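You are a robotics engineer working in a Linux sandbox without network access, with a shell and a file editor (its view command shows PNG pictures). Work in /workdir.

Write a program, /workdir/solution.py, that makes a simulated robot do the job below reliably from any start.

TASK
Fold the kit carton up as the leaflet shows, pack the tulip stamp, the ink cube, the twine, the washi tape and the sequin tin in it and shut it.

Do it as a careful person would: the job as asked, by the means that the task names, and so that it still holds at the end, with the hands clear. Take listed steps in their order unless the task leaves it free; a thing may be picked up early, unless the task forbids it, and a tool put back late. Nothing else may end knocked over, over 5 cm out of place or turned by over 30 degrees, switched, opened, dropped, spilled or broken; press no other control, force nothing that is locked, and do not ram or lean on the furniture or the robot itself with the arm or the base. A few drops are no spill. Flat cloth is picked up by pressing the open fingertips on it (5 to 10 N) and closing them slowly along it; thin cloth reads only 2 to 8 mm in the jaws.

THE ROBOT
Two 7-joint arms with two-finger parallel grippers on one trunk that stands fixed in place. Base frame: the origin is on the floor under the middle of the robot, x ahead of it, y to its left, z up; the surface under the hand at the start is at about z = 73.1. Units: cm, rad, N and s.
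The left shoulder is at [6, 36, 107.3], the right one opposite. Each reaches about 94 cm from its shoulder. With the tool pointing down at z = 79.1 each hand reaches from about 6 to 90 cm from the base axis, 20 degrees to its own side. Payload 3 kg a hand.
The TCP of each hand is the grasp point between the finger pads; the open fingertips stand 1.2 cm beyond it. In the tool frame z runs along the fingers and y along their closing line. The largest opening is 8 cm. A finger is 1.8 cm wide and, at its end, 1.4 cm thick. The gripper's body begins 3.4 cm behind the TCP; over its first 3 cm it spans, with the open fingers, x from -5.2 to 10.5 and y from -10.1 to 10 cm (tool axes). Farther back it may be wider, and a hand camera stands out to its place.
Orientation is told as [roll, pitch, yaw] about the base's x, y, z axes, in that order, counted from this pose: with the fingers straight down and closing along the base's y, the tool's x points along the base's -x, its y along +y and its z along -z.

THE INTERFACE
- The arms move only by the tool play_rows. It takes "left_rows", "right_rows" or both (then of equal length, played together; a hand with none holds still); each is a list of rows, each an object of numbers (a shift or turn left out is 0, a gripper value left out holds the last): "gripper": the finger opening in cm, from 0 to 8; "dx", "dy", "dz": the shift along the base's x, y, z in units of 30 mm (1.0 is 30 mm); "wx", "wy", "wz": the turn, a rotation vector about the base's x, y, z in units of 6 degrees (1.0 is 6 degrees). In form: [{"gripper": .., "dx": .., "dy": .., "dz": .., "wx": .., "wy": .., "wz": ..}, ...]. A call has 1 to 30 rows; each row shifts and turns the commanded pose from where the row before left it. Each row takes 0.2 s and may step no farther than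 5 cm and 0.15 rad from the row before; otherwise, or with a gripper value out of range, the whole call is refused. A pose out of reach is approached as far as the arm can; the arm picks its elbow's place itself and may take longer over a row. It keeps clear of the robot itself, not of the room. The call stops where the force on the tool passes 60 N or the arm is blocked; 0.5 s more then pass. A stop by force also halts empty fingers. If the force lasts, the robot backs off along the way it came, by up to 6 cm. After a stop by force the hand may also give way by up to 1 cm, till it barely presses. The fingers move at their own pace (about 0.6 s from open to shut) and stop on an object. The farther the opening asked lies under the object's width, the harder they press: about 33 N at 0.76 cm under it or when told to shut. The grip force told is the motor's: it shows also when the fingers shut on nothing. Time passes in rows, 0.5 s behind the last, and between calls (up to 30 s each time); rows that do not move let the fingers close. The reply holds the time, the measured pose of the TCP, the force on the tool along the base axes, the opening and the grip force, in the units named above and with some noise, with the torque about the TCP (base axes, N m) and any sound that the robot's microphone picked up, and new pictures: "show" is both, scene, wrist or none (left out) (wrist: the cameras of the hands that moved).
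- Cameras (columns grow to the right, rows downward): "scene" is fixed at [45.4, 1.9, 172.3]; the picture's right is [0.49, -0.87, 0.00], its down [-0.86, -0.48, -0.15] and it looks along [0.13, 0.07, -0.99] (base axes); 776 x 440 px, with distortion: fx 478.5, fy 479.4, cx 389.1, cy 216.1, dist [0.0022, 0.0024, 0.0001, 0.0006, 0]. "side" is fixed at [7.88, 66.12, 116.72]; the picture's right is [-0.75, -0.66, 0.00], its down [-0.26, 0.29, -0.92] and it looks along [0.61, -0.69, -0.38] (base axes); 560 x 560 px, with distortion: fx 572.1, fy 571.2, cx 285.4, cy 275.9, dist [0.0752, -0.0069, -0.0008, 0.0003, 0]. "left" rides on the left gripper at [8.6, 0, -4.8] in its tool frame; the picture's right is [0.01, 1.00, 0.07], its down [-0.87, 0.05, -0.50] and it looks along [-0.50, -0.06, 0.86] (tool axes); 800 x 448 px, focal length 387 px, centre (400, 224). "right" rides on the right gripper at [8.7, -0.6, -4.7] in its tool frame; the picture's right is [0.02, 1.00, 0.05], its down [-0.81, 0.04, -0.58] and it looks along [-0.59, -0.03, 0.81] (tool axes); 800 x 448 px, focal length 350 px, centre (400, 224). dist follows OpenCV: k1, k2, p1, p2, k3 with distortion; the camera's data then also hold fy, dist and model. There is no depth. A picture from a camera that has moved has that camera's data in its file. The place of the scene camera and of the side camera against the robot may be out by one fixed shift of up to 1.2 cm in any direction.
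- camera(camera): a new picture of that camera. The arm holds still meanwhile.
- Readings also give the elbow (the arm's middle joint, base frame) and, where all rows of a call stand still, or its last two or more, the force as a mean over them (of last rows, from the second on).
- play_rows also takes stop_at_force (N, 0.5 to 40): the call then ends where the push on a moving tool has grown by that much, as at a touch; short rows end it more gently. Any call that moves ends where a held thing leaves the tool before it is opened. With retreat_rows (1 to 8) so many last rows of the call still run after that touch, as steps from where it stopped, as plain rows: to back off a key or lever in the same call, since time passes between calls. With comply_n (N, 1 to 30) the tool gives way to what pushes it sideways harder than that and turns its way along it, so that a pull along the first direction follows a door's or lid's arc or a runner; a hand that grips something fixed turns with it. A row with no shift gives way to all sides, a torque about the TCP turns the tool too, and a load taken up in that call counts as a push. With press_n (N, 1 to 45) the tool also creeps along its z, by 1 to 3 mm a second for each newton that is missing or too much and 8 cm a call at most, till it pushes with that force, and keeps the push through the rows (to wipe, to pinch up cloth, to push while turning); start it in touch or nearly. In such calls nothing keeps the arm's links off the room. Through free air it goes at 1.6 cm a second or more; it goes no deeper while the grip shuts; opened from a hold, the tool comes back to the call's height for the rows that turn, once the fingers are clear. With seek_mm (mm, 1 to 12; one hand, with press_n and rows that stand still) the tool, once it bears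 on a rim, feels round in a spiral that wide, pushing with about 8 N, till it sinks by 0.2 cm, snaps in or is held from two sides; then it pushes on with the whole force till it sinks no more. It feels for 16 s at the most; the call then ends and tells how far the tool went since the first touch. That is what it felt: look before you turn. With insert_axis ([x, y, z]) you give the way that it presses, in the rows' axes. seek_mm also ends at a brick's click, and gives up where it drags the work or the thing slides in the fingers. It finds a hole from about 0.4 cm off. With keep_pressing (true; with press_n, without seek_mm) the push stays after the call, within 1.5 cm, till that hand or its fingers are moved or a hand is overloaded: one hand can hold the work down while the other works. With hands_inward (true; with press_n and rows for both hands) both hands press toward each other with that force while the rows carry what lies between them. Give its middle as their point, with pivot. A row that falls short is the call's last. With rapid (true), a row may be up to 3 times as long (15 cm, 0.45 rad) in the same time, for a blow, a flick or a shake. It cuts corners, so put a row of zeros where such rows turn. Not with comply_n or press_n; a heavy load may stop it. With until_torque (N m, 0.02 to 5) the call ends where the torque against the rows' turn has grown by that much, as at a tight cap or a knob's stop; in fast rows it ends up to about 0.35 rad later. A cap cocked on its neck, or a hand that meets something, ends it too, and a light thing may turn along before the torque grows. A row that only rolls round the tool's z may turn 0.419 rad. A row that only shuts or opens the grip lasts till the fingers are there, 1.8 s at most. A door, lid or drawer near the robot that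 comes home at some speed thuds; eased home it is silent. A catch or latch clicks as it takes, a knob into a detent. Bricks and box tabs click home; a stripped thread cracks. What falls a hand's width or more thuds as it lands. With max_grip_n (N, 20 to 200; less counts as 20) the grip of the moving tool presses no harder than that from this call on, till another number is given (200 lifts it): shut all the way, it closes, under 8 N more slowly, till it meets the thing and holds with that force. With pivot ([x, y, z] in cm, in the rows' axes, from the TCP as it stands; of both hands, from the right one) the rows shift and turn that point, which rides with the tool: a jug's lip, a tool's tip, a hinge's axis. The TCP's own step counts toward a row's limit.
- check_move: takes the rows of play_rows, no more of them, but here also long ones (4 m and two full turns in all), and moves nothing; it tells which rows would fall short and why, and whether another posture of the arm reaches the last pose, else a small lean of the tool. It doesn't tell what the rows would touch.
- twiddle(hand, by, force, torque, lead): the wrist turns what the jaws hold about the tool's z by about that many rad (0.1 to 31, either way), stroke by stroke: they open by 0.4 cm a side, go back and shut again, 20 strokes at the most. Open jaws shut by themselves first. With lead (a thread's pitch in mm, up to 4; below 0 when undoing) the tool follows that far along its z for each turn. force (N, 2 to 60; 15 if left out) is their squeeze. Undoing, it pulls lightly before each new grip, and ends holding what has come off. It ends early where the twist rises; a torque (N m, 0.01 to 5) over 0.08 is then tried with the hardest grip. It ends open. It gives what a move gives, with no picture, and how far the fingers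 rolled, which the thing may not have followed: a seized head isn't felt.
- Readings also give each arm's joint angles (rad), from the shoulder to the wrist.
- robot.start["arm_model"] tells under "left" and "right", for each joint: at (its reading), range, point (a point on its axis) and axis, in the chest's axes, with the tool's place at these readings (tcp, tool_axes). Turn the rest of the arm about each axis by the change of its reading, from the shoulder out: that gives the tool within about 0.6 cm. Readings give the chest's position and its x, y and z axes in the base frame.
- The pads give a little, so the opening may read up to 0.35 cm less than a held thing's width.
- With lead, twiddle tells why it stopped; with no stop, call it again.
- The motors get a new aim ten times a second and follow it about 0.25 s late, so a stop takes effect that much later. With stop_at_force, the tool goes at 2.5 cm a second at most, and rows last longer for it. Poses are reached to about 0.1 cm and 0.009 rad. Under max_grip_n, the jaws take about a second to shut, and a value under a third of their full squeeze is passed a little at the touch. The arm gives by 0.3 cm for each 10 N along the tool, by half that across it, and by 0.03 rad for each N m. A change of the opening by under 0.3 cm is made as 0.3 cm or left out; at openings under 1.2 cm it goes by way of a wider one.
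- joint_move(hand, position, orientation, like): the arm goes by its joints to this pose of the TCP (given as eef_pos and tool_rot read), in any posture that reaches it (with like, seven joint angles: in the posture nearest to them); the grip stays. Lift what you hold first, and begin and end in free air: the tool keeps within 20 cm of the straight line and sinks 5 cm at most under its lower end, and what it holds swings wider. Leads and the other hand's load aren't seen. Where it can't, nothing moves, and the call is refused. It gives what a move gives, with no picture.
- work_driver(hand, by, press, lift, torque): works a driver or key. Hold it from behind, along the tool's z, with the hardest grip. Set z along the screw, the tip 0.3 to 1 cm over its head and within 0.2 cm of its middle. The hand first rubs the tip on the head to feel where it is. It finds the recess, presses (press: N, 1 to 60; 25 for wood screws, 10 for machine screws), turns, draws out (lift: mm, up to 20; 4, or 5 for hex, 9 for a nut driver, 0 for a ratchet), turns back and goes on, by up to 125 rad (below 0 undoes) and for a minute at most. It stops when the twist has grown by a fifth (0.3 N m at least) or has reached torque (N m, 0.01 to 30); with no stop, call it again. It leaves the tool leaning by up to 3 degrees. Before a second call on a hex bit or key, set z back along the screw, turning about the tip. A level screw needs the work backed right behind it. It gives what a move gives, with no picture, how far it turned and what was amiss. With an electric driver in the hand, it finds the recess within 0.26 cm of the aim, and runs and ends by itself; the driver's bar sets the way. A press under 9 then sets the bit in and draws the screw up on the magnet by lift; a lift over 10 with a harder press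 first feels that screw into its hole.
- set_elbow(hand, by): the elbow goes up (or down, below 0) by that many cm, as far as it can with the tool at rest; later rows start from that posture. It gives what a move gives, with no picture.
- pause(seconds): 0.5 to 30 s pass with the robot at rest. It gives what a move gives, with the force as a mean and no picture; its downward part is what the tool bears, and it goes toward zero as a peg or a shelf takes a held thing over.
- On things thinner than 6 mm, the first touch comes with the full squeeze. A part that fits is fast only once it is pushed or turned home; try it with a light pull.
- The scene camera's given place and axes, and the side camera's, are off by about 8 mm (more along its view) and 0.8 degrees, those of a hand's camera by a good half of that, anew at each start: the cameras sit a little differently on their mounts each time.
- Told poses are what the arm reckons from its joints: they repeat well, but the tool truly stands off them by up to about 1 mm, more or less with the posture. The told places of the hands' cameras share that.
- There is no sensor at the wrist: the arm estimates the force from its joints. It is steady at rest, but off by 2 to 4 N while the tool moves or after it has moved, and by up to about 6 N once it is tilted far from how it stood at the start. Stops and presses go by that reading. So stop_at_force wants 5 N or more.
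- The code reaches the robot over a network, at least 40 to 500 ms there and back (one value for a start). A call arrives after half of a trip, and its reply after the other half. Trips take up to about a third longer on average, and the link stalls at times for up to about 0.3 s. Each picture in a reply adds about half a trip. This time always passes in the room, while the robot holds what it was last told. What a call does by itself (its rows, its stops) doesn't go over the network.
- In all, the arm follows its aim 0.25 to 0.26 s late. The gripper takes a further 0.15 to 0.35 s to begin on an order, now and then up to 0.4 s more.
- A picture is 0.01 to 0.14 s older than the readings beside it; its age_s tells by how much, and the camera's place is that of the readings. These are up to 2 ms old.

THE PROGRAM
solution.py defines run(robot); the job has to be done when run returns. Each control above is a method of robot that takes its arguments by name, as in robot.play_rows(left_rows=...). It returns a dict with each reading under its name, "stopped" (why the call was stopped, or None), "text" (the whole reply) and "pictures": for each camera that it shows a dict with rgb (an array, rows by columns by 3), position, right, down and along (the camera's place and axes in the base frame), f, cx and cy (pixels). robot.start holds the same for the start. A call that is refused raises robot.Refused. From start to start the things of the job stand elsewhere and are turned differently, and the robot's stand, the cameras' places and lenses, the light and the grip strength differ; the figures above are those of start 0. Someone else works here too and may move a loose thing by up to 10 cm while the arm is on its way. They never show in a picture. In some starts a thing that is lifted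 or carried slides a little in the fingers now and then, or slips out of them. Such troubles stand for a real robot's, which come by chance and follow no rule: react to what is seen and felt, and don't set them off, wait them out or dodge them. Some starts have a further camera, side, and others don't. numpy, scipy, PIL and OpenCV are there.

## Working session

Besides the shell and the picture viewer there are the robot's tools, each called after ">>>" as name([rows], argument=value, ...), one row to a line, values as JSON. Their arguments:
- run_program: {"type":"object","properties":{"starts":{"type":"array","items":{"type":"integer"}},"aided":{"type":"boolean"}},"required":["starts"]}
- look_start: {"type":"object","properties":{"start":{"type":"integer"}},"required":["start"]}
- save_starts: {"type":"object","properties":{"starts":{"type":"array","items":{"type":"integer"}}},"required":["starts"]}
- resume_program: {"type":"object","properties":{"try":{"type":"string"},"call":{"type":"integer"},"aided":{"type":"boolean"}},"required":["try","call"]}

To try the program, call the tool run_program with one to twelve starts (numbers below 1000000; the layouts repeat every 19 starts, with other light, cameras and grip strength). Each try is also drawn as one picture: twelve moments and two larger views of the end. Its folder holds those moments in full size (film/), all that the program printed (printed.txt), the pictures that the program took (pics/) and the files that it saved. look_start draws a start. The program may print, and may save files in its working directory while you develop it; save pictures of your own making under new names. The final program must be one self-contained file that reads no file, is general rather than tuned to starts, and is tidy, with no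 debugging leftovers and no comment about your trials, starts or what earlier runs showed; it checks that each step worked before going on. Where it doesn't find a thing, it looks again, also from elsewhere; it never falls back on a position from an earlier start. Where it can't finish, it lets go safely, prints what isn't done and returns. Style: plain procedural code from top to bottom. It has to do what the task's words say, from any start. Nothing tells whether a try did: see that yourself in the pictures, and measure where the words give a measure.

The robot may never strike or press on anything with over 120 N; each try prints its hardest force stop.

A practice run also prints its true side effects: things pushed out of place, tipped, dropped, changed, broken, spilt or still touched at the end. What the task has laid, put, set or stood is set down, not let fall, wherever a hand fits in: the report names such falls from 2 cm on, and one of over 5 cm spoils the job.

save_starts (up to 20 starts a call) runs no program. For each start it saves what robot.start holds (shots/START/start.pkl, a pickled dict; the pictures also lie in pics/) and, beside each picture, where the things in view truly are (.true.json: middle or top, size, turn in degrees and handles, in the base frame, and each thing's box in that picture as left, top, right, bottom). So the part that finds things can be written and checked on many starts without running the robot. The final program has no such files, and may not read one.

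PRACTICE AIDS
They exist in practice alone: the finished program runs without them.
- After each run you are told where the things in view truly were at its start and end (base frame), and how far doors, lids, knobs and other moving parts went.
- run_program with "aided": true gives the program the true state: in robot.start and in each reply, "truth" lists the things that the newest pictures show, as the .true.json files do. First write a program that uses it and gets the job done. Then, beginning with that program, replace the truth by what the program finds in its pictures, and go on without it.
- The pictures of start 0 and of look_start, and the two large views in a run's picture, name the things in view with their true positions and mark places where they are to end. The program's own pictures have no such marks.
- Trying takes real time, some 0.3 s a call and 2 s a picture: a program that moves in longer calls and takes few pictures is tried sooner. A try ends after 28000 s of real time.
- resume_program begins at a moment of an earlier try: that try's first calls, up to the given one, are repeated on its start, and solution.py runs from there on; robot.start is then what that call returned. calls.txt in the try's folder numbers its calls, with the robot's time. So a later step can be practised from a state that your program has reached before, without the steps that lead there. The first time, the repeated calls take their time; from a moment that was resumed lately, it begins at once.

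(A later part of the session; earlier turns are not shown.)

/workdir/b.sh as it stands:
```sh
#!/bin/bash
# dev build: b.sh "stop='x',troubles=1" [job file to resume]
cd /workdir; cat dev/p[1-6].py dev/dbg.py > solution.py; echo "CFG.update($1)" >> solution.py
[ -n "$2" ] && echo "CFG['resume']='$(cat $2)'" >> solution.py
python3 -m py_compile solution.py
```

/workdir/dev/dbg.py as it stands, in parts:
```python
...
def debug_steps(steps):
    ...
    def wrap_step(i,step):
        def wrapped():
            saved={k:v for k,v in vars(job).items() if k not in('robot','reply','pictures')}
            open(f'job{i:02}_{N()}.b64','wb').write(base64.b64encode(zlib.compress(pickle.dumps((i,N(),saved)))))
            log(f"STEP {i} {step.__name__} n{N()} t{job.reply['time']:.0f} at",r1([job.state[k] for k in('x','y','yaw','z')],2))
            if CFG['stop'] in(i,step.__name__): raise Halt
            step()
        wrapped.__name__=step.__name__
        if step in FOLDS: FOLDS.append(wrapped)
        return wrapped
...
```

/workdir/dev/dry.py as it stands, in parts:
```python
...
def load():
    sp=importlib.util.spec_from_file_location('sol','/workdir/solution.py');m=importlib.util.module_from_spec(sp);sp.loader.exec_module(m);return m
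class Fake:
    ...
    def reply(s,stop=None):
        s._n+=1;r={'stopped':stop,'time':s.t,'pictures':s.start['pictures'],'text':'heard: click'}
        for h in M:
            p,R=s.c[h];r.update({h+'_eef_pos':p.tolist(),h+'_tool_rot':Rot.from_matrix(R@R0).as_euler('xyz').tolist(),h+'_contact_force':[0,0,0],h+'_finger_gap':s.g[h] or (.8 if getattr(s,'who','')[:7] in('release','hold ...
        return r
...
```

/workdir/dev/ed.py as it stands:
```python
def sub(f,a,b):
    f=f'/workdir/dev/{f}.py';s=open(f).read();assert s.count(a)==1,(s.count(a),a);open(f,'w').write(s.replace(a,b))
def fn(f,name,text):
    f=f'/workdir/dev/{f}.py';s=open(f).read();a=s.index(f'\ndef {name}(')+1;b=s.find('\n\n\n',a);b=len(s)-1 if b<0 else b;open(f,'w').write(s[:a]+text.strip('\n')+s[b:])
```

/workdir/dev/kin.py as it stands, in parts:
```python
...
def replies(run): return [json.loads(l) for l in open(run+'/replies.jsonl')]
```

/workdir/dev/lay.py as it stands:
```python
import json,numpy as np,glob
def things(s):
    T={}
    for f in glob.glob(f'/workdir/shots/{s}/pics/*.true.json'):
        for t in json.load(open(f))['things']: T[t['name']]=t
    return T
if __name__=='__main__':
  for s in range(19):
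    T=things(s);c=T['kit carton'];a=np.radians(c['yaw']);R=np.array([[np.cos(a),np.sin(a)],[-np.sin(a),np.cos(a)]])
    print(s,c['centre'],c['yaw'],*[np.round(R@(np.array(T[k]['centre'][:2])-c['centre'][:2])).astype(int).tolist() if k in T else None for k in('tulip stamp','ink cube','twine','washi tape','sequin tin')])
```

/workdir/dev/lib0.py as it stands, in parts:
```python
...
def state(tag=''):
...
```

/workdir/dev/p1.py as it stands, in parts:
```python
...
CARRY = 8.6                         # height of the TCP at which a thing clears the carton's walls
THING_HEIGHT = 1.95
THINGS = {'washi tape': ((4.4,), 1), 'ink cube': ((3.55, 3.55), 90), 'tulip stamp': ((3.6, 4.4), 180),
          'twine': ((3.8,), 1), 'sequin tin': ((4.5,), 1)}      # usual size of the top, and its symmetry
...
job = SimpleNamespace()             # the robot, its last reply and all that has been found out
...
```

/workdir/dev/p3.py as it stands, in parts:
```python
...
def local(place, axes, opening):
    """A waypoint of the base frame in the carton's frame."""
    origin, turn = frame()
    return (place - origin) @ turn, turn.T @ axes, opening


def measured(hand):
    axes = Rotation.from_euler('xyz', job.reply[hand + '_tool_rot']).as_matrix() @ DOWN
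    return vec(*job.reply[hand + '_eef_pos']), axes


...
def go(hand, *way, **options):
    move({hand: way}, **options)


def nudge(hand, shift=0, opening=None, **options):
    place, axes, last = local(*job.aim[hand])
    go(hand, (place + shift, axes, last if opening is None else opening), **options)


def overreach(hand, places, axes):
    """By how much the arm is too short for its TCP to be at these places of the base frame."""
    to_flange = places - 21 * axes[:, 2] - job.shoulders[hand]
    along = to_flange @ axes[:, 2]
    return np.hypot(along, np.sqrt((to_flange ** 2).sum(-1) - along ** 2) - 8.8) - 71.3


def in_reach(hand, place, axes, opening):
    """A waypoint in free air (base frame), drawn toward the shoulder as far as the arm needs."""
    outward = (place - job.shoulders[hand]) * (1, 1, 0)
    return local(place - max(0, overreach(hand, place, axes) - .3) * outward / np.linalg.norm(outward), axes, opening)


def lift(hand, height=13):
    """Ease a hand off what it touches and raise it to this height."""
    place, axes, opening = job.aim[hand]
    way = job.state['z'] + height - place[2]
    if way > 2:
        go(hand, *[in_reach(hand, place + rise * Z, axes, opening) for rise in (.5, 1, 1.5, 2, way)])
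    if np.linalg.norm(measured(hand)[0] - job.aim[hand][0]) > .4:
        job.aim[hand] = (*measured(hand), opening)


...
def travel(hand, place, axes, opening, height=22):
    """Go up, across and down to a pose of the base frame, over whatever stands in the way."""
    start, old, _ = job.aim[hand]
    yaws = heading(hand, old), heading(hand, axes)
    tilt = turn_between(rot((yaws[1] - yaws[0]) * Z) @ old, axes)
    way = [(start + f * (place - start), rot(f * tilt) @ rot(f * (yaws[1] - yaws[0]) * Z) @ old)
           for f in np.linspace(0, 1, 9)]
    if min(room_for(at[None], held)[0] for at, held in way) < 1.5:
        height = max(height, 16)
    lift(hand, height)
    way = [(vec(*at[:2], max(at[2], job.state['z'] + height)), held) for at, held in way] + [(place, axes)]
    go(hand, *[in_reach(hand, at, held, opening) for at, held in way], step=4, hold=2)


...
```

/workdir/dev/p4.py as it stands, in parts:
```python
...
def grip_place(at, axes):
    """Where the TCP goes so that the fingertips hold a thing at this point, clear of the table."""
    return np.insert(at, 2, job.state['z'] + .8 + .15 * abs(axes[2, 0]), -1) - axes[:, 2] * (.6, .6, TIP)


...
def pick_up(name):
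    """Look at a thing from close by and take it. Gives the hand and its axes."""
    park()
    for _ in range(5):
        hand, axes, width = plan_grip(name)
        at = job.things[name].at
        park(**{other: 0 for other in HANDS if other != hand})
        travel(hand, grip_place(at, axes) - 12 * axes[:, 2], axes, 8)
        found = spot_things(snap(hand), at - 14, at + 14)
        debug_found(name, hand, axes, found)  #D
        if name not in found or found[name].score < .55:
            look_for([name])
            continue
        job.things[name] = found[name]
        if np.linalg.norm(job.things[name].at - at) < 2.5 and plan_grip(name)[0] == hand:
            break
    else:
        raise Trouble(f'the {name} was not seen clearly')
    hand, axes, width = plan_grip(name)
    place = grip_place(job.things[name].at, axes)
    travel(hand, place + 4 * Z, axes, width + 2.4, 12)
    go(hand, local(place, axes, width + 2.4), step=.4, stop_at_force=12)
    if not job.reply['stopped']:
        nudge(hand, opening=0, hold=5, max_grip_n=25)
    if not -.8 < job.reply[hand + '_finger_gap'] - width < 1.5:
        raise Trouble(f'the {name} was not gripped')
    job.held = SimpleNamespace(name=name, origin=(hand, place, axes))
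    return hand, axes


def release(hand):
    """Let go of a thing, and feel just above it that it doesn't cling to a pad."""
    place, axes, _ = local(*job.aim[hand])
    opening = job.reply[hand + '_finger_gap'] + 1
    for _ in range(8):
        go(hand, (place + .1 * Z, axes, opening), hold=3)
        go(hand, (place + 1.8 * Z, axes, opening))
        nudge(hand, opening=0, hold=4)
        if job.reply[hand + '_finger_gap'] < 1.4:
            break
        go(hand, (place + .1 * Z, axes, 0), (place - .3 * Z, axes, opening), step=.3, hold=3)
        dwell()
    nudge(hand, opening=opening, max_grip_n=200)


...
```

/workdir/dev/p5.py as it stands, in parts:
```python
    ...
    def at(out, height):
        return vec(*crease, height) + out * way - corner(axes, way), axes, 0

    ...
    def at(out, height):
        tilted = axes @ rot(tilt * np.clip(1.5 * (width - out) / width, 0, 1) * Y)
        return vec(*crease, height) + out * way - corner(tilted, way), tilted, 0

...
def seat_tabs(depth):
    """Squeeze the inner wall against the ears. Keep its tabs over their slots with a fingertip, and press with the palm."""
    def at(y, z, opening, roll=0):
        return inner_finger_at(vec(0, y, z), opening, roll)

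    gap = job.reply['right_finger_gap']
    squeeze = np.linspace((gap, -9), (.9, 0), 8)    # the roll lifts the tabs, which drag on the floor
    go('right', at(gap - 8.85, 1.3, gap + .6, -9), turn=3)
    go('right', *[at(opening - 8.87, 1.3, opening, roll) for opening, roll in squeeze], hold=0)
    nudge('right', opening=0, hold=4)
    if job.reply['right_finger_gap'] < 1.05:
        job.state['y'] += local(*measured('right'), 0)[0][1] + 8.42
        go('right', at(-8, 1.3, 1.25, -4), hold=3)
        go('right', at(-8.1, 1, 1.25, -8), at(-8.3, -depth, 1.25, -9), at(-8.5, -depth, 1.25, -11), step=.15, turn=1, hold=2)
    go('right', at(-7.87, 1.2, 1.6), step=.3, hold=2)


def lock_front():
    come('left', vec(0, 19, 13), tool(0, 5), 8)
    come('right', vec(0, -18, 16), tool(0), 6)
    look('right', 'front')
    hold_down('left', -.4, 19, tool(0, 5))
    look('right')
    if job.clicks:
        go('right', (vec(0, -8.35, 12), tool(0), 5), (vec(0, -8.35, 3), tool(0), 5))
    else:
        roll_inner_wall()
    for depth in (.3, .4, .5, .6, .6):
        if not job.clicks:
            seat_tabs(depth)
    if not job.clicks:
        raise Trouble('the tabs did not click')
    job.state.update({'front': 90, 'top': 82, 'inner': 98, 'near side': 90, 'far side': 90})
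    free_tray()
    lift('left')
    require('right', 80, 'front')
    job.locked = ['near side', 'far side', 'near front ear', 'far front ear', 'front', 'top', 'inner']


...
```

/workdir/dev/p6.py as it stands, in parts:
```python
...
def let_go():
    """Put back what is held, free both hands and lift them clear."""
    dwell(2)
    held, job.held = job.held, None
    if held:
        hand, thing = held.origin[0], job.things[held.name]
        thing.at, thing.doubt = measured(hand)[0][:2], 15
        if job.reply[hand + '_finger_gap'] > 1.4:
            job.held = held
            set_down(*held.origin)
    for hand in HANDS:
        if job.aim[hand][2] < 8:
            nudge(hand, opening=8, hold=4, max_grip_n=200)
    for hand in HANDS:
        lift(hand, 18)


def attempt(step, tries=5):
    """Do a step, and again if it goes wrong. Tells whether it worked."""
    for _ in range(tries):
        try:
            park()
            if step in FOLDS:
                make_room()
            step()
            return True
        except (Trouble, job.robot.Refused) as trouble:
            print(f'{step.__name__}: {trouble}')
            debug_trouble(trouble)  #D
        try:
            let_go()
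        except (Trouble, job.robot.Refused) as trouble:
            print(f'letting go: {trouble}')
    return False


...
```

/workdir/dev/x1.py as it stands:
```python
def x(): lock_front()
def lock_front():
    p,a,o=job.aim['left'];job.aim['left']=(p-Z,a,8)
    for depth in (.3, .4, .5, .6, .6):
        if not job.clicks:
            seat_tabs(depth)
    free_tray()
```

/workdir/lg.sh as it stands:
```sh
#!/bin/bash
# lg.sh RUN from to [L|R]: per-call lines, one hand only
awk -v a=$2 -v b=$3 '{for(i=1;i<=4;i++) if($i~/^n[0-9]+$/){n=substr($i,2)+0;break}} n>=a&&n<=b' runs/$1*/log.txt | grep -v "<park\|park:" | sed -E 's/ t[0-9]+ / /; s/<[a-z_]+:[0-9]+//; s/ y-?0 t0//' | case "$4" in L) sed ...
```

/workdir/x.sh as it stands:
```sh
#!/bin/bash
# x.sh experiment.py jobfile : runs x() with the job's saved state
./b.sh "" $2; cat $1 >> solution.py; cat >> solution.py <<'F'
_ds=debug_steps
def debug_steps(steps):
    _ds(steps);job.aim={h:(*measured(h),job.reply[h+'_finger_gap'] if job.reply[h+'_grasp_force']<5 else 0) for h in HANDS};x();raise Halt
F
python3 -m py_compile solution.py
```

```bash
cd /workdir && ./lg.sh 074 0 9999 R | cut -c1-170; ./x.sh dev/x1.py runs/071_start211/job06_288.b64
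```

```text
  n317 seat_tabs:1169 R[0.02,-8.23,2.66] F[1,3,-1] g3.33 C[0.1,-0.5,0.4] y-1 t0 fs=87 nfe=90 fro=90 top=32 inn=123 bac=-3 lid=3 tab[-6.12,1.16]
  n318 seat_tabs:1170 R[-0.03,-8.90,2.49] F[2,8,-2] g1.02 C[0.1,-0.5,0.3] y-1 t1 top=53 bac=-4 tab[-7.86,0.48]
  n319 seat_tabs:1171 R[-0.01,-8.97,2.41] F[2,7,-1] g0.89 C[0.1,-0.5,0.4] y-1 t2 top=58 bac=-8 lid=6 tab[-8.07,0.44]
  n320 seat_tabs:1174 R[-0.05,-8.64,2.56] F[2,13,-2] g1.39 C[0.1,0.0,0.3] y-1 t0 nbe=90 inn=121 bac=-3 lid=3 tab[-8.05,0.43]
  n321 seat_tabs:1175 R[0.03,-8.55,2.27] F[-7,13,25] g1.39 C[0.1,0.0,0.2] y-1 t0 top=67 inn=113 bac=-0 lid=0 tab[-8.07,0.34]
  n322 seat_tabs:1176 R[0.02,-8.75,2.45] F[2,14,-3] g1.58 C[0.1,0.0,0.4] y-1 t1 bac=-5 lid=4 tab[-8.06,0.34]
  n323 seat_tabs:1169 R[-0.03,-8.83,2.55] F[-1,2,-1] g2.21 C[0.1,0.0,0.3] y-1 t1 top=62 inn=116 tab[-7.95,0.40]
  n324 seat_tabs:1170 R[0.01,-8.50,2.49] F[-0,16,-2] g1.02 C[0.1,0.0,0.4] y-1 t1 top=60 inn=119 tab[-8.06,0.41]
  n325 seat_tabs:1171 R[0.02,-8.48,2.41] F[-1,16,0] g0.89 C[0.1,0.0,0.4] y-1 t1 bac=-7 tab[-8.07,0.41]
  n326 seat_tabs:1174 R[0.01,-8.68,2.60] F[-0,13,-2] g1.39 C[0.1,-0.0,0.4] y-1 t0 bac=-3 tab[-8.06,0.41]
  n327 seat_tabs:1175 R[0.08,-8.59,2.20] F[-7,15,26] g1.42 C[0.1,-0.0,0.2] y-1 t0 top=74 inn=106 bac=-1 lid=1 tab[-8.07,0.27]
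  n328 seat_tabs:1176 R[0.09,-8.79,2.40] F[3,15,-3] g1.58 C[0.1,-0.0,0.4] y-1 t0 bac=-4 lid=4 tab[-8.06,0.27]
  n329 seat_tabs:1169 R[0.01,-8.85,2.59] F[-1,-0,-1] g2.18 C[0.1,-0.1,0.3] y-1 t1 top=70 inn=109 tab[-7.94,0.32]
  n330 seat_tabs:1170 R[0.02,-8.51,2.53] F[0,12,0] g0.99 C[0.1,-0.1,0.3] y-1 t1 ns=89 top=66 inn=114 tab[-8.06,0.36]
  n331 seat_tabs:1171 R[0.01,-8.50,2.53] F[-1,12,5] g0.89 C[0.2,-0.0,0.4] y-1 t1 bac=-6 tab[-8.07,0.36]
  n332 seat_tabs:1174 R[-0.03,-8.66,2.55] F[1,14,-1] g1.29 C[0.2,-0.0,0.3] y-1 t1 bac=-4 tab[-8.07,0.36]
  n333 seat_tabs:1175 R[0.07,-8.55,2.13] F[-5,15,26] g1.32 C[0.2,-0.0,0.2] y-1 t0 top=80 inn=100 bac=-1 lid=1 tab[-8.07,0.20]heard: click, click
  n334 seat_tabs:1176 R[0.07,-8.85,2.40] F[3,14,-4] g1.72 C[0.2,-0.0,0.5] y-1 t0 bac=-4 lid=4 tab[-8.07,0.20]
  n335 free_tray:1227 R[0.07,-8.78,2.42] F[0,1,-2] g5.02 C[0.2,-0.0,0.3] y-1 t1 tab[-7.95,0.22]
  n336 free_tray:1228 R[0.10,-9.03,1.97] F[-10,-7,30] g5.02 C[0.2,-0.0,0.1] y-1 t0 top=86 inn=95 bac=-0 lid=0 tab[-8.07,0.13]
  n337 dwell:435 R[0.11,-9.02,1.97] F[-9,-6,29] g5.02 C[0.2,-0.0,0.1] y-1 t0
  n338 lift:506 R[-0.05,-9.02,16.03] F[-0,0,-0] g5.02 C[0.2,-0.0,0.2] y-1 t0 fbe=92
```

>>> resume_program(try="071_start211", call=301, aided=true)

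```text
start 211: the program ran to its end; ended at 851 s after 10 calls; force stops 0; side effects: kit box back is still touched; kit box lid is still touched; picture: runs/075_start211/film.png
truly, at the start (base frame, cm): kit carton middle [51.3, -2.3, 73.1], turned -19.0 degrees; tulip stamp middle [73.5, 17.1, 74.1], turned -160.0 degrees; kit carton inside top [51.4, -2.1, 73.3], turned -19.0 degrees; ink cube middle [67.4, -32.6, 73.9], turned 95.0 degrees; twine middle [71.8, 8.3, 73.9], turned -176.0 degrees; washi tape middle [74.2, -10.6, 73.8], turned 41.0 degrees; sequin tin middle [83.4, 19.0, 73.8], turned -121.0 degrees; kit carton left lid wing middle [49.6, 21.9, 73.1], turned to 0.0 degrees (shut 90.0, open 0.0); model window wall middle [64.6, -45.5, 79.1], turned 9.0 degrees; kit carton lid middle [58.6, 18.4, 73.1], turned to 0.0 degrees (shut 90.0, open 0.0); kit carton left back ear middle [45.0, 11.8, 73.1], turned to 0.0 degrees (shut 90.0, open 0.0); kit carton lid flap middle [62.0, 28.1, 73.1], turned to 0.0 degrees (shut 90.0, open 0.0); kit carton right front ear middle [57.7, -16.4, 73.1], turned to -0.0 degrees (shut 90.0, open 0.0); model clock wall middle [68.6, -50.2, 79.1], turned 9.0 degrees; model tulip middle [55.5, -52.2, 76.5], turned -81.0 degrees; kit carton back wall middle [55.1, 8.3, 73.1], turned to -0.0 degrees (shut 90.0, open 0.0)
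truly, at the end (base frame, cm): kit carton middle [52.1, -7.1, 73.1], turned 1.0 degrees; tulip stamp middle [77.5, 12.7, 74.0], turned -158.0 degrees; kit carton inside top [52.1, -6.9, 73.3], turned 1.0 degrees; ink cube middle [44.5, -41.2, 73.9], turned -180.0 degrees; twine middle [77.5, 22.5, 73.9], turned 168.0 degrees; washi tape middle [74.2, -10.6, 73.8], turned 41.0 degrees; sequin tin middle [83.4, 19.0, 73.8], turned -121.0 degrees; kit carton lid middle [51.8, 14.8, 73.1], turned to 0.0 degrees (shut 90.0, open 0.0); kit carton back wall middle [51.9, 4.1, 73.1], turned to -0.0 degrees (shut 90.0, open 0.0); kit carton left lid wing middle [42.1, 15.0, 73.1], turned to 0.2 degrees (shut 90.0, open 0.0); kit carton wall top middle [52.2, -15.5, 78.2], turned to 87.8 degrees (shut 90.0, open 0.0); kit carton right lid wing middle [61.4, 15.3, 73.1], turned to 0.1 degrees (shut 90.0, open 0.0); kit carton left back ear middle [46.6, 1.3, 75.7], turned to 87.0 degrees (shut 90.0, open 0.0); kit carton right back ear middle [57.3, 1.3, 75.7], turned to 89.2 degrees (shut 90.0, open 0.0); kit carton inner wall middle [52.2, -15.1, 75.7], turned to 91.4 degrees (shut 90.0, open 0.0); kit carton front wall middle [52.2, -15.8, 75.7], turned to 89.4 degrees (shut 90.0, open 0.0)
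truly, parts that move: kit carton left lid wing turns from 90 (shut) to 0 (open) degrees: 0 at the start, 0 to 0.2 on the way, 0.2 at the end; kit carton lid turns from 90 (shut) to 0 (open) degrees: 0 at the start, 0 to 1.3 on the way, 0 at the end; kit carton left back ear turns from 90 (shut) to 0 (open) degrees: 0 at the start, -64.1 to 153.6 on the way, 87 at the end; kit carton lid flap turns from 90 (shut) to 0 (open) degrees: 0 at the start, 0 to 0 on the way, 0 at the end; kit carton right front ear turns from 90 (shut) to 0 (open) degrees: -0 at the start, -60.1 to 153.4 on the way, 90.2 at the end; kit carton back wall turns from 90 (shut) to 0 (open) degrees: -0 at the start, -1.6 to -0 on the way, -0 at the end; kit carton inner wall turns from 90 (shut) to 0 (open) degrees: 0 at the start, 0 to 124.2 on the way, 91.4 at the end; kit carton wall top turns from 90 (shut) to 0 (open) degrees: 0 at the start, 0 to 89 on the way, 87.8 at the end
```

```bash
cd /workdir && ./lg.sh 075 0 9999 R | cut -c1-170; grep -n "STEP 11\|TROUBLE" runs/071_start215/log.txt | cut -c1-100;  grep -n "TROUBLE\|^found" runs/071_start217/log.txt | cut -c1-100
```

```text
  n289 seat_tabs:1169 R[0.02,-7.44,2.68] F[2,1,1] g3.71 C[-0.1,-0.1,0.1] nfe=90 ffe=89 fro=89 top=48 inn=104 tab[-5.77,1.22]
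  n290 seat_tabs:1170 R[-0.01,-8.29,2.35] F[3,4,2] g1.04 C[-0.1,-0.1,0.2] fro=91 top=52 inn=124 tab[-7.85,0.49]
  n291 seat_tabs:1171 R[-0.01,-8.35,2.30] F[3,4,2] g0.87 C[-0.1,-0.1,0.2] top=58 inn=122 bac=-2 tab[-8.06,0.44]
  n292 seat_tabs:1174 R[-0.02,-8.50,2.38] F[3,4,1] g1.33 C[-0.1,-0.1,0.1] bac=-0 tab[-7.98,0.44]
  n293 seat_tabs:1175 R[-0.00,-8.42,2.08] F[-8,5,31] g1.36 C[-0.1,-0.1,0.1] top=79 inn=102 tab[-8.07,0.21]
  n294 seat_tabs:1176 R[-0.10,-8.74,2.23] F[-1,1,1] g1.68 C[-0.1,-0.1,0.2] tab[-7.99,0.22]heard: click, click
  n295 free_tray:1227 R[-0.07,-8.79,2.27] F[0,-0,1] g4.96 C[-0.1,-0.1,0.1] tab[-7.94,0.23]
  n296 free_tray:1228 R[0.03,-8.51,1.95] F[-11,-10,36] g4.96 C[-0.1,-0.1,0.1] top=88 inn=92 tab[-8.06,0.10]
  n297 dwell:435 R[0.06,-8.51,1.95] F[-10,-10,36] g4.96 C[0.0,-0.1,0.1]
  n298 lift:506 R[-0.05,-8.44,15.84] F[1,-1,1] g4.96 C[0.0,-0.1,0.1] nbe=87 fbe=89
467:STEP 11 pack n529 t1530 at 52.05,-8.36,0.06,73.29
475:TROUBLE n537 stopped in row 7 (left hand): the held thing left the tool; the commanded pose is n
481:STEP 11 pack n542 t1568 at 52.19,-8.27,0.38,73.29
497:TROUBLE n560 stopped in row 18 (left hand): the held thing left the tool; the commanded pose is 
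504:STEP 11 pack n566 t1659 at 52.18,-8.26,0.34,73.29
556:TROUBLE n622 stopped in row 7 (left hand): the held thing left the tool; the commanded pose is n
561:STEP 11 pack n626 t1848 at 52.19,-8.26,0.38,73.29
573:TROUBLE n640 the tulip stamp was not gripped
579:STEP 11 pack n645 t1922 at 52.18,-8.27,0.31,73.29
667:TROUBLE n737 stopped in row 19 (left hand): the held thing left the tool; the commanded pose is 
32:found n46 tulip stamp left yaw-90 lean0 tuli:0.65/0.10
50:found n65 sequin tin right yaw15 lean10 sequ:0.95/0.30
55:TROUBLE n69 the sequin tin was not gripped
63:found n76 ['sequin tin'] left yaw0 lean0
70:found n86 sequin tin right yaw195 lean33 sequ:0.95/0.18
74:TROUBLE n89 the right arm fell short
86:found n101 sequin tin right yaw195 lean33 sequ:0.95/0.05
91:TROUBLE n105 the sequin tin was not gripped
102:found n116 sequin tin right yaw195 lean33 sequ:0.96/0.11
106:TROUBLE n119 the right arm fell short
118:found n131 sequin tin right yaw195 lean33 sequ:0.95/0.18
122:TROUBLE n134 the right arm fell short
```

```bash
cd /workdir/dev && python3 - <<'E'
from ed import *
sub('p5',"""        job.state['y'] += local(*measured('right'), 0)[0][1] + 8.42
""","")
sub('p5',"at(-8.3, -depth, 1.25, -9), at(-8.5, -depth, 1.25, -11), step=.15, turn=1, hold=2)","at(-8.1, -depth, 1.25, -7), at(-8.4, -depth, 1.25, -11), step=.15, turn=1, hold=2)")
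sub('p5',"for depth in (.3, .4, .5, .6, .6):","for depth in (.6, .8, .9, .9):")
E
cd ..; ./b.sh "stop='raise_back',troubles=3" runs/071_start218/job06_316.b64
```

```text
(no output)
```

>>> resume_program(try="071_start218", call=315, aided=true)

```text
start 218: the program ran to its end; ended at 941 s after 43 calls; force stops 0; side effects: none; picture: runs/076_start218/film.png
truly, at the start (base frame, cm): kit carton middle [60.9, -11.0, 72.8], turned 0.0 degrees; tulip stamp middle [89.4, 19.6, 73.7], turned 104.0 degrees; kit carton inside top [60.9, -10.9, 73.0], turned 0.0 degrees; ink cube middle [84.4, -5.1, 73.6], turned 10.0 degrees; twine middle [70.4, 25.3, 73.6], turned 79.0 degrees; washi tape middle [84.1, -31.5, 73.6], turned -56.0 degrees; sequin tin middle [79.7, 4.7, 73.6], turned 43.0 degrees; kit carton front wall middle [60.8, -22.3, 72.8], turned to -0.0 degrees (shut 90.0, open 0.0); kit carton wall top middle [60.8, -25.1, 72.8], turned to -0.0 degrees (shut 90.0, open 0.0); kit carton lid flap middle [61.2, 21.1, 72.8], turned to 0.0 degrees (shut 90.0, open 0.0); kit carton left lid wing middle [51.4, 11.3, 72.8], turned to 0.0 degrees (shut 90.0, open 0.0); kit carton left front ear middle [50.1, -22.2, 72.8], turned to -0.0 degrees (shut 90.0, open 0.0); kit carton inner wall middle [60.8, -28.0, 72.8], turned to -0.0 degrees (shut 90.0, open 0.0); kit carton lid middle [61.1, 10.9, 72.8], turned to 0.0 degrees (shut 90.0, open 0.0); kit carton left side middle [50.2, -10.9, 72.8], turned to -0.0 degrees (shut 90.0, open 0.0); model window wall middle [61.0, -42.1, 79.1], turned -12.0 degrees
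truly, at the end (base frame, cm): kit carton middle [59.4, -2.1, 72.9], turned -2.0 degrees; tulip stamp middle [70.7, 38.4, 73.7], turned -149.0 degrees; kit carton inside top [59.4, -1.9, 73.0], turned -2.0 degrees; ink cube middle [80.7, -12.2, 73.6], turned 2.0 degrees; twine middle [82.6, 25.1, 73.6], turned 125.0 degrees; washi tape middle [84.1, -31.5, 73.6], turned -56.0 degrees; sequin tin middle [82.0, 18.6, 73.6], turned 133.0 degrees; model tulip middle [49.9, -45.3, 76.3], turned -102.0 degrees; model desk top middle [50.6, -56.4, 73.2], turned -97.0 degrees; model window wall middle [61.0, -42.1, 79.1], turned -12.0 degrees; model drawer unit middle [57.9, -55.1, 75.5], turned -91.0 degrees; model clock wall middle [63.3, -48.1, 79.1], turned -12.0 degrees; model book chest middle [48.4, -68.9, 74.3], turned -99.0 degrees; wall rack middle [58.1, -44.0, 74.0], turned -102.0 degrees; model drawer unit middle [64.9, -58.3, 75.5], turned -49.0 degrees; kit carton lid flap middle [60.5, 30.1, 72.9], turned to 0.0 degrees (shut 90.0, open 0.0)
truly, parts that move: kit carton front wall turns from 90 (shut) to 0 (open) degrees: -0 at the start, -0 to 91.2 on the way, 89.4 at the end; kit carton wall top turns from 90 (shut) to 0 (open) degrees: -0 at the start, -0 to 89.8 on the way, 88.6 at the end; kit carton lid flap turns from 90 (shut) to 0 (open) degrees: 0 at the start, 0 to 0 on the way, 0 at the end; kit carton left lid wing turns from 90 (shut) to 0 (open) degrees: 0 at the start, 0 to 0.2 on the way, 0.2 at the end; kit carton left front ear turns from 90 (shut) to 0 (open) degrees: -0 at the start, -59.8 to 155.4 on the way, 89.6 at the end; kit carton inner wall turns from 90 (shut) to 0 (open) degrees: -0 at the start, -0 to 123 on the way, 90.6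 at the end; kit carton lid turns from 90 (shut) to 0 (open) degrees: 0 at the start, 0 to 2 on the way, 0 at the end; kit carton left side turns from 90 (shut) to 0 (open) degrees: -0 at the start, -0 to 155.4 on the way, 89.3 at the end
```

```bash
cd /workdir && ./lg.sh 076 0 9999 R | grep -v "travel\|lift\|hold_down" | cut -c1-170; ./lg.sh 071_start215 530 565 L | sed 's/ C\[[^]]*\]//' | cut -c1-150
```

```text
look n318 keep_track seen207 err[0.05,-0.08] y-0.2 ns=85 fs=82 nfe=94 ffe=95 nbe=91 fbe=91 fro=50 top=23
STEP 6 lock_front n318 at 59.34,-2.18,-2.23,72.68
look n322 lock_front seen204 err[-0.01,-0.08] y-0.1
look n326 lock_front seen222 err[0.01,-0.09] y-0.2
  n327 roll_inner_wall:1148 R[0.01,-21.01,13.06] F[-0,1,1] g5.97 C[-0.0,0.1,0.2]
  n328 roll_inner_wall:1149 R[-0.06,-11.01,10.38] F[-1,-1,3] g5.97 C[-0.0,0.1,0.2] nfe=92 ffe=89 fro=86 top=31 inn=6 tab[-5.87,10.14]
  n329 roll_inner_wall:1149 R[-0.05,-8.33,6.89] F[-3,-2,6] g5.97 C[-0.0,0.1,0.1] nfe=102 ffe=97 fro=91 top=48 inn=44 tab[-2.92,5.34]
  n330 roll_inner_wall:1151 R[0.15,-8.08,5.08] F[2,-1,9] g5.97 C[-0.0,0.1,0.1] nfe=96 ffe=93 top=38 inn=86 tab[-3.95,2.83]
  n331 roll_inner_wall:1152 R[0.05,-7.13,4.81] F[-0,-2,3] g3.96 C[-0.0,0.1,0.2] nfe=91 top=43 tab[-4.19,2.55]
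  n332 roll_inner_wall:1159 R[0.04,-7.41,2.83] F[1,3,4] g3.1 C[-0.0,0.1,0.1] ffe=90 fro=89 top=47 inn=106 tab[-5.89,1.14]
  n333 seat_tabs:1169 R[-0.04,-7.35,2.84] F[1,2,-0] g3.7 C[0.1,0.1,0.2] top=43 inn=108 tab[-5.72,1.30]
  n334 seat_tabs:1170 R[-0.03,-8.22,2.55] F[0,4,0] g1.02 C[0.1,0.1,0.2] fro=91 top=54 inn=123 tab[-7.87,0.48]
  n335 seat_tabs:1171 R[-0.03,-8.29,2.61] F[-1,3,-0] g0.89 C[0.1,0.1,0.3] top=58 bac=-2 lid=2 tab[-8.07,0.44]
  n336 seat_tabs:1173 R[-0.05,-8.36,2.69] F[2,5,-1] g1.32 C[0.1,0.1,0.3] y0 t1 inn=121 bac=1 lid=0 tab[-7.97,0.44]
  n337 seat_tabs:1174 R[0.05,-8.23,2.18] F[-10,0,31] g1.32 C[0.1,0.1,0.1] top=69 inn=110 tab[-7.94,0.33]
  n338 seat_tabs:1175 R[-0.05,-8.58,2.45] F[-1,3,-0] g1.65 C[0.1,0.1,0.3] top=67 inn=112 tab[-7.96,0.35]
  n339 seat_tabs:1169 R[-0.04,-8.02,2.68] F[-0,2,-1] g2.24 C[0.1,0.1,0.2] top=59 tab[-7.17,0.54]
  n340 seat_tabs:1170 R[0.05,-8.26,2.61] F[-0,-2,0] g0.92 C[0.1,0.2,0.2] inn=119 tab[-8.04,0.42] STOP:row 8 (right hand): the held thing left the tool; the commanded pose
  n341 seat_tabs:1170 R[0.04,-8.29,2.58] F[0,1,-1] g0.92 C[0.1,0.1,0.2] top=60 tab[-8.05,0.41] STOP:row 1 (right hand): the held thing left the tool; the commanded pose i
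  n342 seat_tabs:1170 R[0.04,-8.29,2.58] F[-1,3,1] g0.92 C[0.1,0.1,0.2] tab[-8.06,0.41]
  n343 seat_tabs:1171 R[0.03,-8.30,2.58] F[2,4,0] g0.89 C[0.1,0.1,0.2] tab[-8.06,0.41]
  n344 seat_tabs:1173 R[-0.03,-8.42,2.53] F[1,4,1] g1.32 C[0.1,0.1,0.2] tab[-8.06,0.41]
  n345 seat_tabs:1174 R[0.08,-8.30,2.01] F[-11,2,34] g1.32 C[0.1,0.1,0.1] top=90 inn=91 tab[-8.07,0.09]heard: click, click
  n346 seat_tabs:1175 R[0.03,-8.57,2.36] F[-1,2,-1] g1.62 C[0.1,0.1,0.3] tab[-7.97,0.11]
  n347 free_tray:1226 R[-0.04,-8.58,2.41] F[0,1,-0] g5.02 C[0.1,0.1,0.2] tab[-7.95,0.11]
  n348 free_tray:1227 R[0.03,-8.29,1.99] F[-12,-8,30] g5.02 C[0.1,0.1,0.1] tab[-7.97,0.10]
  n349 dwell:435 R[0.06,-8.28,1.99] F[-11,-8,29] g5.02 C[0.1,0.1,0.1]
look n353 require seen119 err[-0.12,-0.09] y-0.0 fs=89 fro=91 top=81 inn=98
look n359 keep_track seen187 err[0.05,-0.13] y0.1
STEP 7 raise_back n359 at 59.44,-2.24,-1.94,72.68
look n531 keep_track seen218 err[-0.11,-0.07] y0.4
  n532 travel:534 L[28.05,33.55,13.99] F[0,-2,1] g7.99
found n533 ink cube left yaw0 lean0 ink :0.90/0.16 tuli:0.94/0.05 sequ:0.62/0.51
  n534 travel:534 L[27.93,33.47,6.00] F[2,-0,1] g6.01
  n535 pick_up:739 L[27.94,33.48,1.99] F[2,1,1] g6.01
  n536 pick_up:741 L[27.94,33.48,2.01] F[2,1,1] g3.37
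  n537 lift:506 L[27.91,33.48,8.62] F[1,0,1] g2.38 ink [79.6,24.3,1.7]t90 STOP:row 7 (left hand): the held thing left the tool; the commanded pose is 
TROUBLE n537 stopped in row 7 (left hand): the held thing left the tool; the commanded pose is now the measured one
  n538 dwell:435 L[27.91,33.48,8.62] F[1,0,1] g0.0
  n539 let_go:1406 L[27.91,33.48,8.61] F[1,0,1] g7.99
  n540 lift:506 L[27.93,33.45,18.04] F[-0,-0,2] g7.99
  n541 lift:506 L[27.89,33.48,21.97] F[0,-0,1] g7.99
STEP 11 pack n542 at 52.19,-8.27,0.38,73.29
look n544 keep_track seen217 err[-0.12,-0.06] y0.3
found n544 ['ink cube'] left yaw0 lean0
  n545 travel:534 L[14.35,22.04,30.58] F[1,-1,1] g7.99
  n548 travel:534 L[-11.78,60.26,32.67] F[1,0,3] g7.99
  n552 travel:534 L[27.10,32.10,14.00] F[1,-0,-0] g7.99
found n553 ink cube left yaw-22 lean0 ink :0.82/0.00 tuli:0.94/0.11 sequ:0.57/0.63
  n554 travel:534 L[27.64,32.33,6.03] F[-0,0,1] g6.07
  n555 pick_up:739 L[27.66,32.31,2.04] F[1,0,1] g6.07
  n556 pick_up:741 L[27.67,32.31,2.05] F[1,-0,1] g3.43
  n557 lift:506 L[27.64,32.29,8.68] F[1,1,1] g3.43 ink [79.5,24.2,8.3]t90
  n558 travel:534 L[20.08,32.26,8.68] F[1,0,2] g3.43 bac=40 ink [71.9,24.1,8.3]t90
  n559 lift:506 L[20.02,32.30,16.09] F[0,-1,2] g3.43 ink [71.9,24.1,15.7]t90
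  n560 travel:534 L[20.02,-0.24,13.80] F[-0,-1,2] g1.42 ink [73.8,-5.0,1.0]t180 STOP:row 18 (left hand): the held thing left the tool; the commanded p
TROUBLE n560 stopped in row 18 (left hand): the held thing left the tool; the commanded pose is now the measured one
  n561 dwell:435 L[20.02,-0.23,13.84] F[-0,-1,2] g0.0
  n562 let_go:1406 L[20.02,-0.23,13.84] F[-0,-1,2] g7.99
  n563 lift:506 L[20.03,-0.23,18.07] F[0,-0,2] g7.99
  n564 lift:506 L[20.03,-0.22,22.04] F[0,-0,1] g7.99
```

```bash
cd /workdir && ./lg.sh 071_start217 86 106 R | sed 's/ C\[[^]]*\]//' | grep -v "lift\|dwell" | cut -c1-150; ./lg.sh 071_start201 68 73 L | sed 's/ C\[[^]]*\]//' | cut -c1-150; ./lg.sh 071_start201 98 116 L | sed 's/ C\[[^]]*\]//' | cut -c1-150; python3 - <<'E'
import sys,json,glob
sys.path[:0]=['/workdir/dev','/workdir']
from dry import *
m=load();m.job.shoulders={'left':np.array([6,36,107.3]),'right':np.array([6,-36,107.3])}
for f in glob.glob('runs/07[01]*/replies.jsonl'):
    for l in open(f):
        r=json.loads(l);m.job.reply=r
        for h in m.HANDS:
            k=r.get(h+' hand out of reach, approached as far as the arm can');o=m.overreach(h,*m.measured(h))
            if k or o>.55: print(f[5:17],r['n'],h,round(float(o),2),r[h+'_joint angles'][3],k)
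E
```

```text
found n86 sequin tin right yaw195 lean33 sequ:0.95/0.18
  n88 travel:534 R[39.42,-15.54,5.78] F[0,-0,1] g6.9
  n89 pick_up:739 R[39.19,-15.55,4.47] F[0,0,0] g6.9
TROUBLE n89 the right arm fell short
  n91 let_go:1406 R[39.19,-15.55,4.47] F[0,0,0] g8.0
STEP 1 lay_out n96 at 55.52,-7.42,357.25,73.95
look n98 keep_track seen148 err[-0.10,0.08] y0.3
  n99 travel:534 R[28.66,-20.38,21.92] F[-0,-0,0] g8.0
  n100 travel:534 R[33.03,-17.78,11.89] F[-1,1,-3] g8.0
found n101 sequin tin right yaw195 lean33 sequ:0.95/0.05
  n103 travel:534 R[39.22,-15.72,5.81] F[1,-0,1] g6.9
  n104 pick_up:739 R[39.10,-15.77,4.16] F[1,0,0] g6.9
  n105 pick_up:741 R[39.08,-15.77,4.07] F[1,1,0] g0.0
TROUBLE n105 the sequin tin was not gripped
  n68 travel:534 L[16.12,28.56,5.87] F[-1,2,-1] g5.77
  n69 pick_up:739 L[16.13,28.51,1.97] F[1,3,-1] g5.77
  n70 pick_up:741 L[16.12,28.50,1.96] F[1,3,-1] g3.44 ink [88.5,4.9,0.9]t0 STOP:row 1 (left hand): the held thing left the tool; the commanded pose is
  n71 pick_up:741 L[16.32,28.32,1.95] F[1,3,1] g3.44
  n72 lift:506 L[16.32,28.36,15.98] F[1,3,-2] g2.94 ink [79.7,8.4,2.0]t88 STOP:row 10 (left hand): the held thing left the tool; the commanded pose is
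TROUBLE n72 stopped in row 10 (left hand): the held thing left the tool; the commanded pose is now the measured one
  n73 dwell:435 L[16.33,28.35,16.01] F[1,3,-1] g0.0
  n98 release:753 L[1.18,55.04,1.75] F[0,-0,0] g4.51
  n99 release:754 L[1.18,55.06,3.53] F[-0,1,-0] g4.51
  n100 release:755 L[1.15,55.06,3.49] F[-1,1,-1] g3.44
  n101 release:758 L[1.15,55.08,1.36] F[-0,0,0] g4.54 ink [83.7,36.0,1.7]t90
  n102 dwell:435 L[1.15,55.08,1.37] F[-0,0,0] g4.54
  n103 release:753 L[1.13,55.07,1.79] F[0,1,-1] g4.54
  n104 release:754 L[1.16,55.07,3.50] F[-0,0,-1] g4.54
  n105 release:755 L[1.14,55.07,3.47] F[-0,0,-1] g3.44 ink [83.7,35.5,1.7]t90
  n106 release:758 L[1.12,55.09,1.37] F[-0,1,-0] g4.54 ink [84.1,35.5,1.7]t90
  n107 dwell:435 L[1.13,55.09,1.39] F[-0,1,-0] g4.54
  n108 release:753 L[1.16,55.10,1.80] F[0,1,-1] g4.54
  n109 release:754 L[1.12,55.10,3.49] F[0,1,-0] g4.54
  n110 release:755 L[1.10,55.11,3.48] F[0,1,-0] g3.42
  n111 release:758 L[1.00,54.94,1.28] F[0,-1,1] g4.54 ink [84.5,35.8,1.7]t90 STOP:row 10 (left hand): the force on the tool passed its limit at 60 N (
TROUBLE n111 stopped in row 10 (left hand): the force on the tool passed its limit at 60 N (the readings are from after the stop); the commanded pose 
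  n112 dwell:435 L[0.99,54.96,1.28] F[1,-1,1] g4.54
  n113 let_go:1406 L[0.99,54.96,1.28] F[1,-1,1] g8.01
  n114 lift:506 L[0.99,54.96,18.04] F[-2,2,0] g8.01
  n115 lift:506 L[0.96,54.95,21.99] F[0,2,1] g8.01
STEP 1 lay_out n116 at 62.05,-15.21,338.25,73.19
070_start201 127 left 0.47 0.405 row 3 (row 3: the arm is stretched; short by 0.4 cm and 0.0 rad)
070_start201 139 left 0.5 0.476 row 3 (row 3: the arm is stretched; short by 0.4 cm and 0.0 rad)
070_start201 151 left 0.49 0.489 row 4 (row 4: the arm is stretched; short by 0.5 cm and 0.0 rad)
070_start201 163 left 0.49 0.442 row 3 (row 3: the arm is stretched; short by 0.5 cm and 0.0 rad)
071_start217 89 right 0.44 0.471 row 5 (row 5: the arm is stretched; short by 0.5 cm and 0.0 rad)
071_start217 104 right 0.37 0.529 row 6 (row 6: the arm is stretched; short by 0.5 cm and 0.0 rad)
071_start217 119 right 0.42 0.476 row 5 (row 5: the arm is stretched; short by 0.5 cm and 0.0 rad)
071_start217 134 right 0.36 0.539 row 4 (row 4: the arm is stretched; short by 0.5 cm and 0.0 rad)
```

```bash
cd /workdir/dev && grep -n "in_reach" p*.py && python3 - <<'E'
from ed import *
fn('p3','in_reach','''def in_reach(hand, place, axes):
    """A place of the base frame, drawn toward the shoulder as far as the arm needs."""
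    outward = (place - job.shoulders[hand]) * (1, 1, 0)
    return place - 1.1 * max(0, overreach(hand, place, axes) - .2) * outward / np.linalg.norm(outward)
''')
sub('p3',"in_reach(hand, place + rise * Z, axes, opening)","local(in_reach(hand, place + rise * Z, axes), axes, opening)")
sub('p3',"in_reach(hand, at, held, opening)","local(in_reach(hand, at, held), held, opening)")
sub('p4',"    place = grip_place(job.things[name].at, axes)\n","    place = in_reach(hand, grip_place(job.things[name].at, axes), axes)\n")
sub('p4',"    if not -.8 < job.reply[hand + '_finger_gap'] - width < 1.5:","    if not EMPTY < job.reply[hand + '_finger_gap'] < width + 1.5:")
sub('p4',"""        if job.reply[hand + '_finger_gap'] < 1.4:
            break
        go(hand, (place + .1 * Z, axes, 0),""","""        if job.reply[hand + '_finger_gap'] < EMPTY:
            break
        go(hand, (place + .8 * Z, axes, 0), step=.15, stop_at_force=7)
        if job.reply['stopped']:    # it rests, but stands on its side
            break
        go(hand, (place + .1 * Z, axes, 0),""")
sub('p4',"    nudge(hand, opening=opening, max_grip_n=200)","    nudge(hand, opening=opening, hold=3, max_grip_n=200)")
sub('p3',"'_finger_gap'] < 1.4:","'_finger_gap'] < EMPTY:")
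sub('p6',"'_finger_gap'] > 1.4:","'_finger_gap'] > EMPTY:")
sub('p1',"THING_HEIGHT = 1.95\n","EMPTY = 1.2                         # jaws that shut farther than this hold none of the things\nTHING_HEIGHT = 1.95\n")
sub('p6',"def attempt(step, tries=5):","def attempt(step):")
sub('p6',"for _ in range(tries):","for _ in range(15 if step in (lay_out, pack) else 6):")
sub('p5',"        go('right', at(-8.1, 1, 1.25, -8), at(-8.1, -depth, 1.25, -7), at(-8.4, -depth, 1.25, -11), step=.15, turn=1, hold=2)",
"""        go('right', at(-8.4, 1, 1.25, -8), *[at(y, -depth, 1.25, roll) for y, roll in ((-8.6, -9), (-9.2, -12), (-8.2, -8))],
           step=.15, turn=1, hold=2)""")
E
sed -i 's/        if step in FOLDS: FOLDS.append(wrapped)/        if step in FOLDS: FOLDS.append(wrapped)\n        if step.__name__ in("lay_out","pack"): globals()[step.__name__]=wrapped/' dbg.py
cd ..; ./b.sh "stop='raise_back',troubles=3" runs/071_start218/job06_316.b64
```

```text
p3.py:103:def in_reach(hand, place, axes, opening):
p3.py:114:        go(hand, *[in_reach(hand, place + rise * Z, axes, opening) for rise in (.5, 1, 1.5, 2, way)])
p3.py:142:    go(hand, *[in_reach(hand, at, held, opening) for at, held in way], step=4, hold=2)
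```

>>> resume_program(try="071_start218", call=315, aided=true)

```text
start 218: the program ran to its end; ended at 926 s after 36 calls; force stops 0; side effects: none; picture: runs/077_start218/film.png
truly, at the start (base frame, cm): kit carton middle [60.9, -11.0, 72.8], turned 0.0 degrees; tulip stamp middle [89.4, 19.6, 73.7], turned 104.0 degrees; kit carton inside top [60.9, -10.9, 73.0], turned 0.0 degrees; ink cube middle [84.4, -5.1, 73.6], turned 10.0 degrees; twine middle [70.4, 25.3, 73.6], turned 79.0 degrees; washi tape middle [84.1, -31.5, 73.6], turned -56.0 degrees; sequin tin middle [79.7, 4.7, 73.6], turned 43.0 degrees; kit carton front wall middle [60.8, -22.3, 72.8], turned to -0.0 degrees (shut 90.0, open 0.0); kit carton wall top middle [60.8, -25.1, 72.8], turned to -0.0 degrees (shut 90.0, open 0.0); kit carton lid flap middle [61.2, 21.1, 72.8], turned to 0.0 degrees (shut 90.0, open 0.0); kit carton left lid wing middle [51.4, 11.3, 72.8], turned to 0.0 degrees (shut 90.0, open 0.0); kit carton left front ear middle [50.1, -22.2, 72.8], turned to -0.0 degrees (shut 90.0, open 0.0); kit carton inner wall middle [60.8, -28.0, 72.8], turned to -0.0 degrees (shut 90.0, open 0.0); kit carton lid middle [61.1, 10.9, 72.8], turned to 0.0 degrees (shut 90.0, open 0.0); kit carton left side middle [50.2, -10.9, 72.8], turned to -0.0 degrees (shut 90.0, open 0.0); model window wall middle [61.0, -42.1, 79.1], turned -12.0 degrees
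truly, at the end (base frame, cm): kit carton middle [59.4, -2.1, 72.9], turned -2.0 degrees; tulip stamp middle [70.7, 38.4, 73.7], turned -149.0 degrees; kit carton inside top [59.5, -2.0, 73.0], turned -2.0 degrees; ink cube middle [80.7, -12.2, 73.6], turned 2.0 degrees; twine middle [82.6, 25.1, 73.6], turned 125.0 degrees; washi tape middle [84.1, -31.5, 73.6], turned -56.0 degrees; sequin tin middle [82.0, 18.6, 73.6], turned 133.0 degrees; model tulip middle [49.9, -45.3, 76.3], turned -102.0 degrees; model desk top middle [50.6, -56.4, 73.2], turned -97.0 degrees; model window wall middle [61.0, -42.1, 79.1], turned -12.0 degrees; model drawer unit middle [57.9, -55.1, 75.5], turned -91.0 degrees; model clock wall middle [63.3, -48.1, 79.1], turned -12.0 degrees; model book chest middle [48.4, -68.9, 74.3], turned -99.0 degrees; wall rack middle [58.1, -44.0, 74.0], turned -102.0 degrees; model drawer unit middle [64.9, -58.3, 75.5], turned -49.0 degrees; kit carton lid flap middle [60.6, 30.0, 72.9], turned to 0.0 degrees (shut 90.0, open 0.0)
truly, parts that move: kit carton front wall turns from 90 (shut) to 0 (open) degrees: -0 at the start, -0 to 91.1 on the way, 89.4 at the end; kit carton wall top turns from 90 (shut) to 0 (open) degrees: -0 at the start, -0 to 88.3 on the way, 87.1 at the end; kit carton lid flap turns from 90 (shut) to 0 (open) degrees: 0 at the start, 0 to 0 on the way, 0 at the end; kit carton left lid wing turns from 90 (shut) to 0 (open) degrees: 0 at the start, 0 to 0.2 on the way, 0.2 at the end; kit carton left front ear turns from 90 (shut) to 0 (open) degrees: -0 at the start, -0 to 101.2 on the way, 89.6 at the end; kit carton inner wall turns from 90 (shut) to 0 (open) degrees: -0 at the start, -0 to 121 on the way, 92.1 at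 the end; kit carton lid turns from 90 (shut) to 0 (open) degrees: 0 at the start, 0 to 1.1 on the way, 0 at the end; kit carton left side turns from 90 (shut) to 0 (open) degrees: -0 at the start, -0 to 89.2 on the way, 89.2 at the end
```

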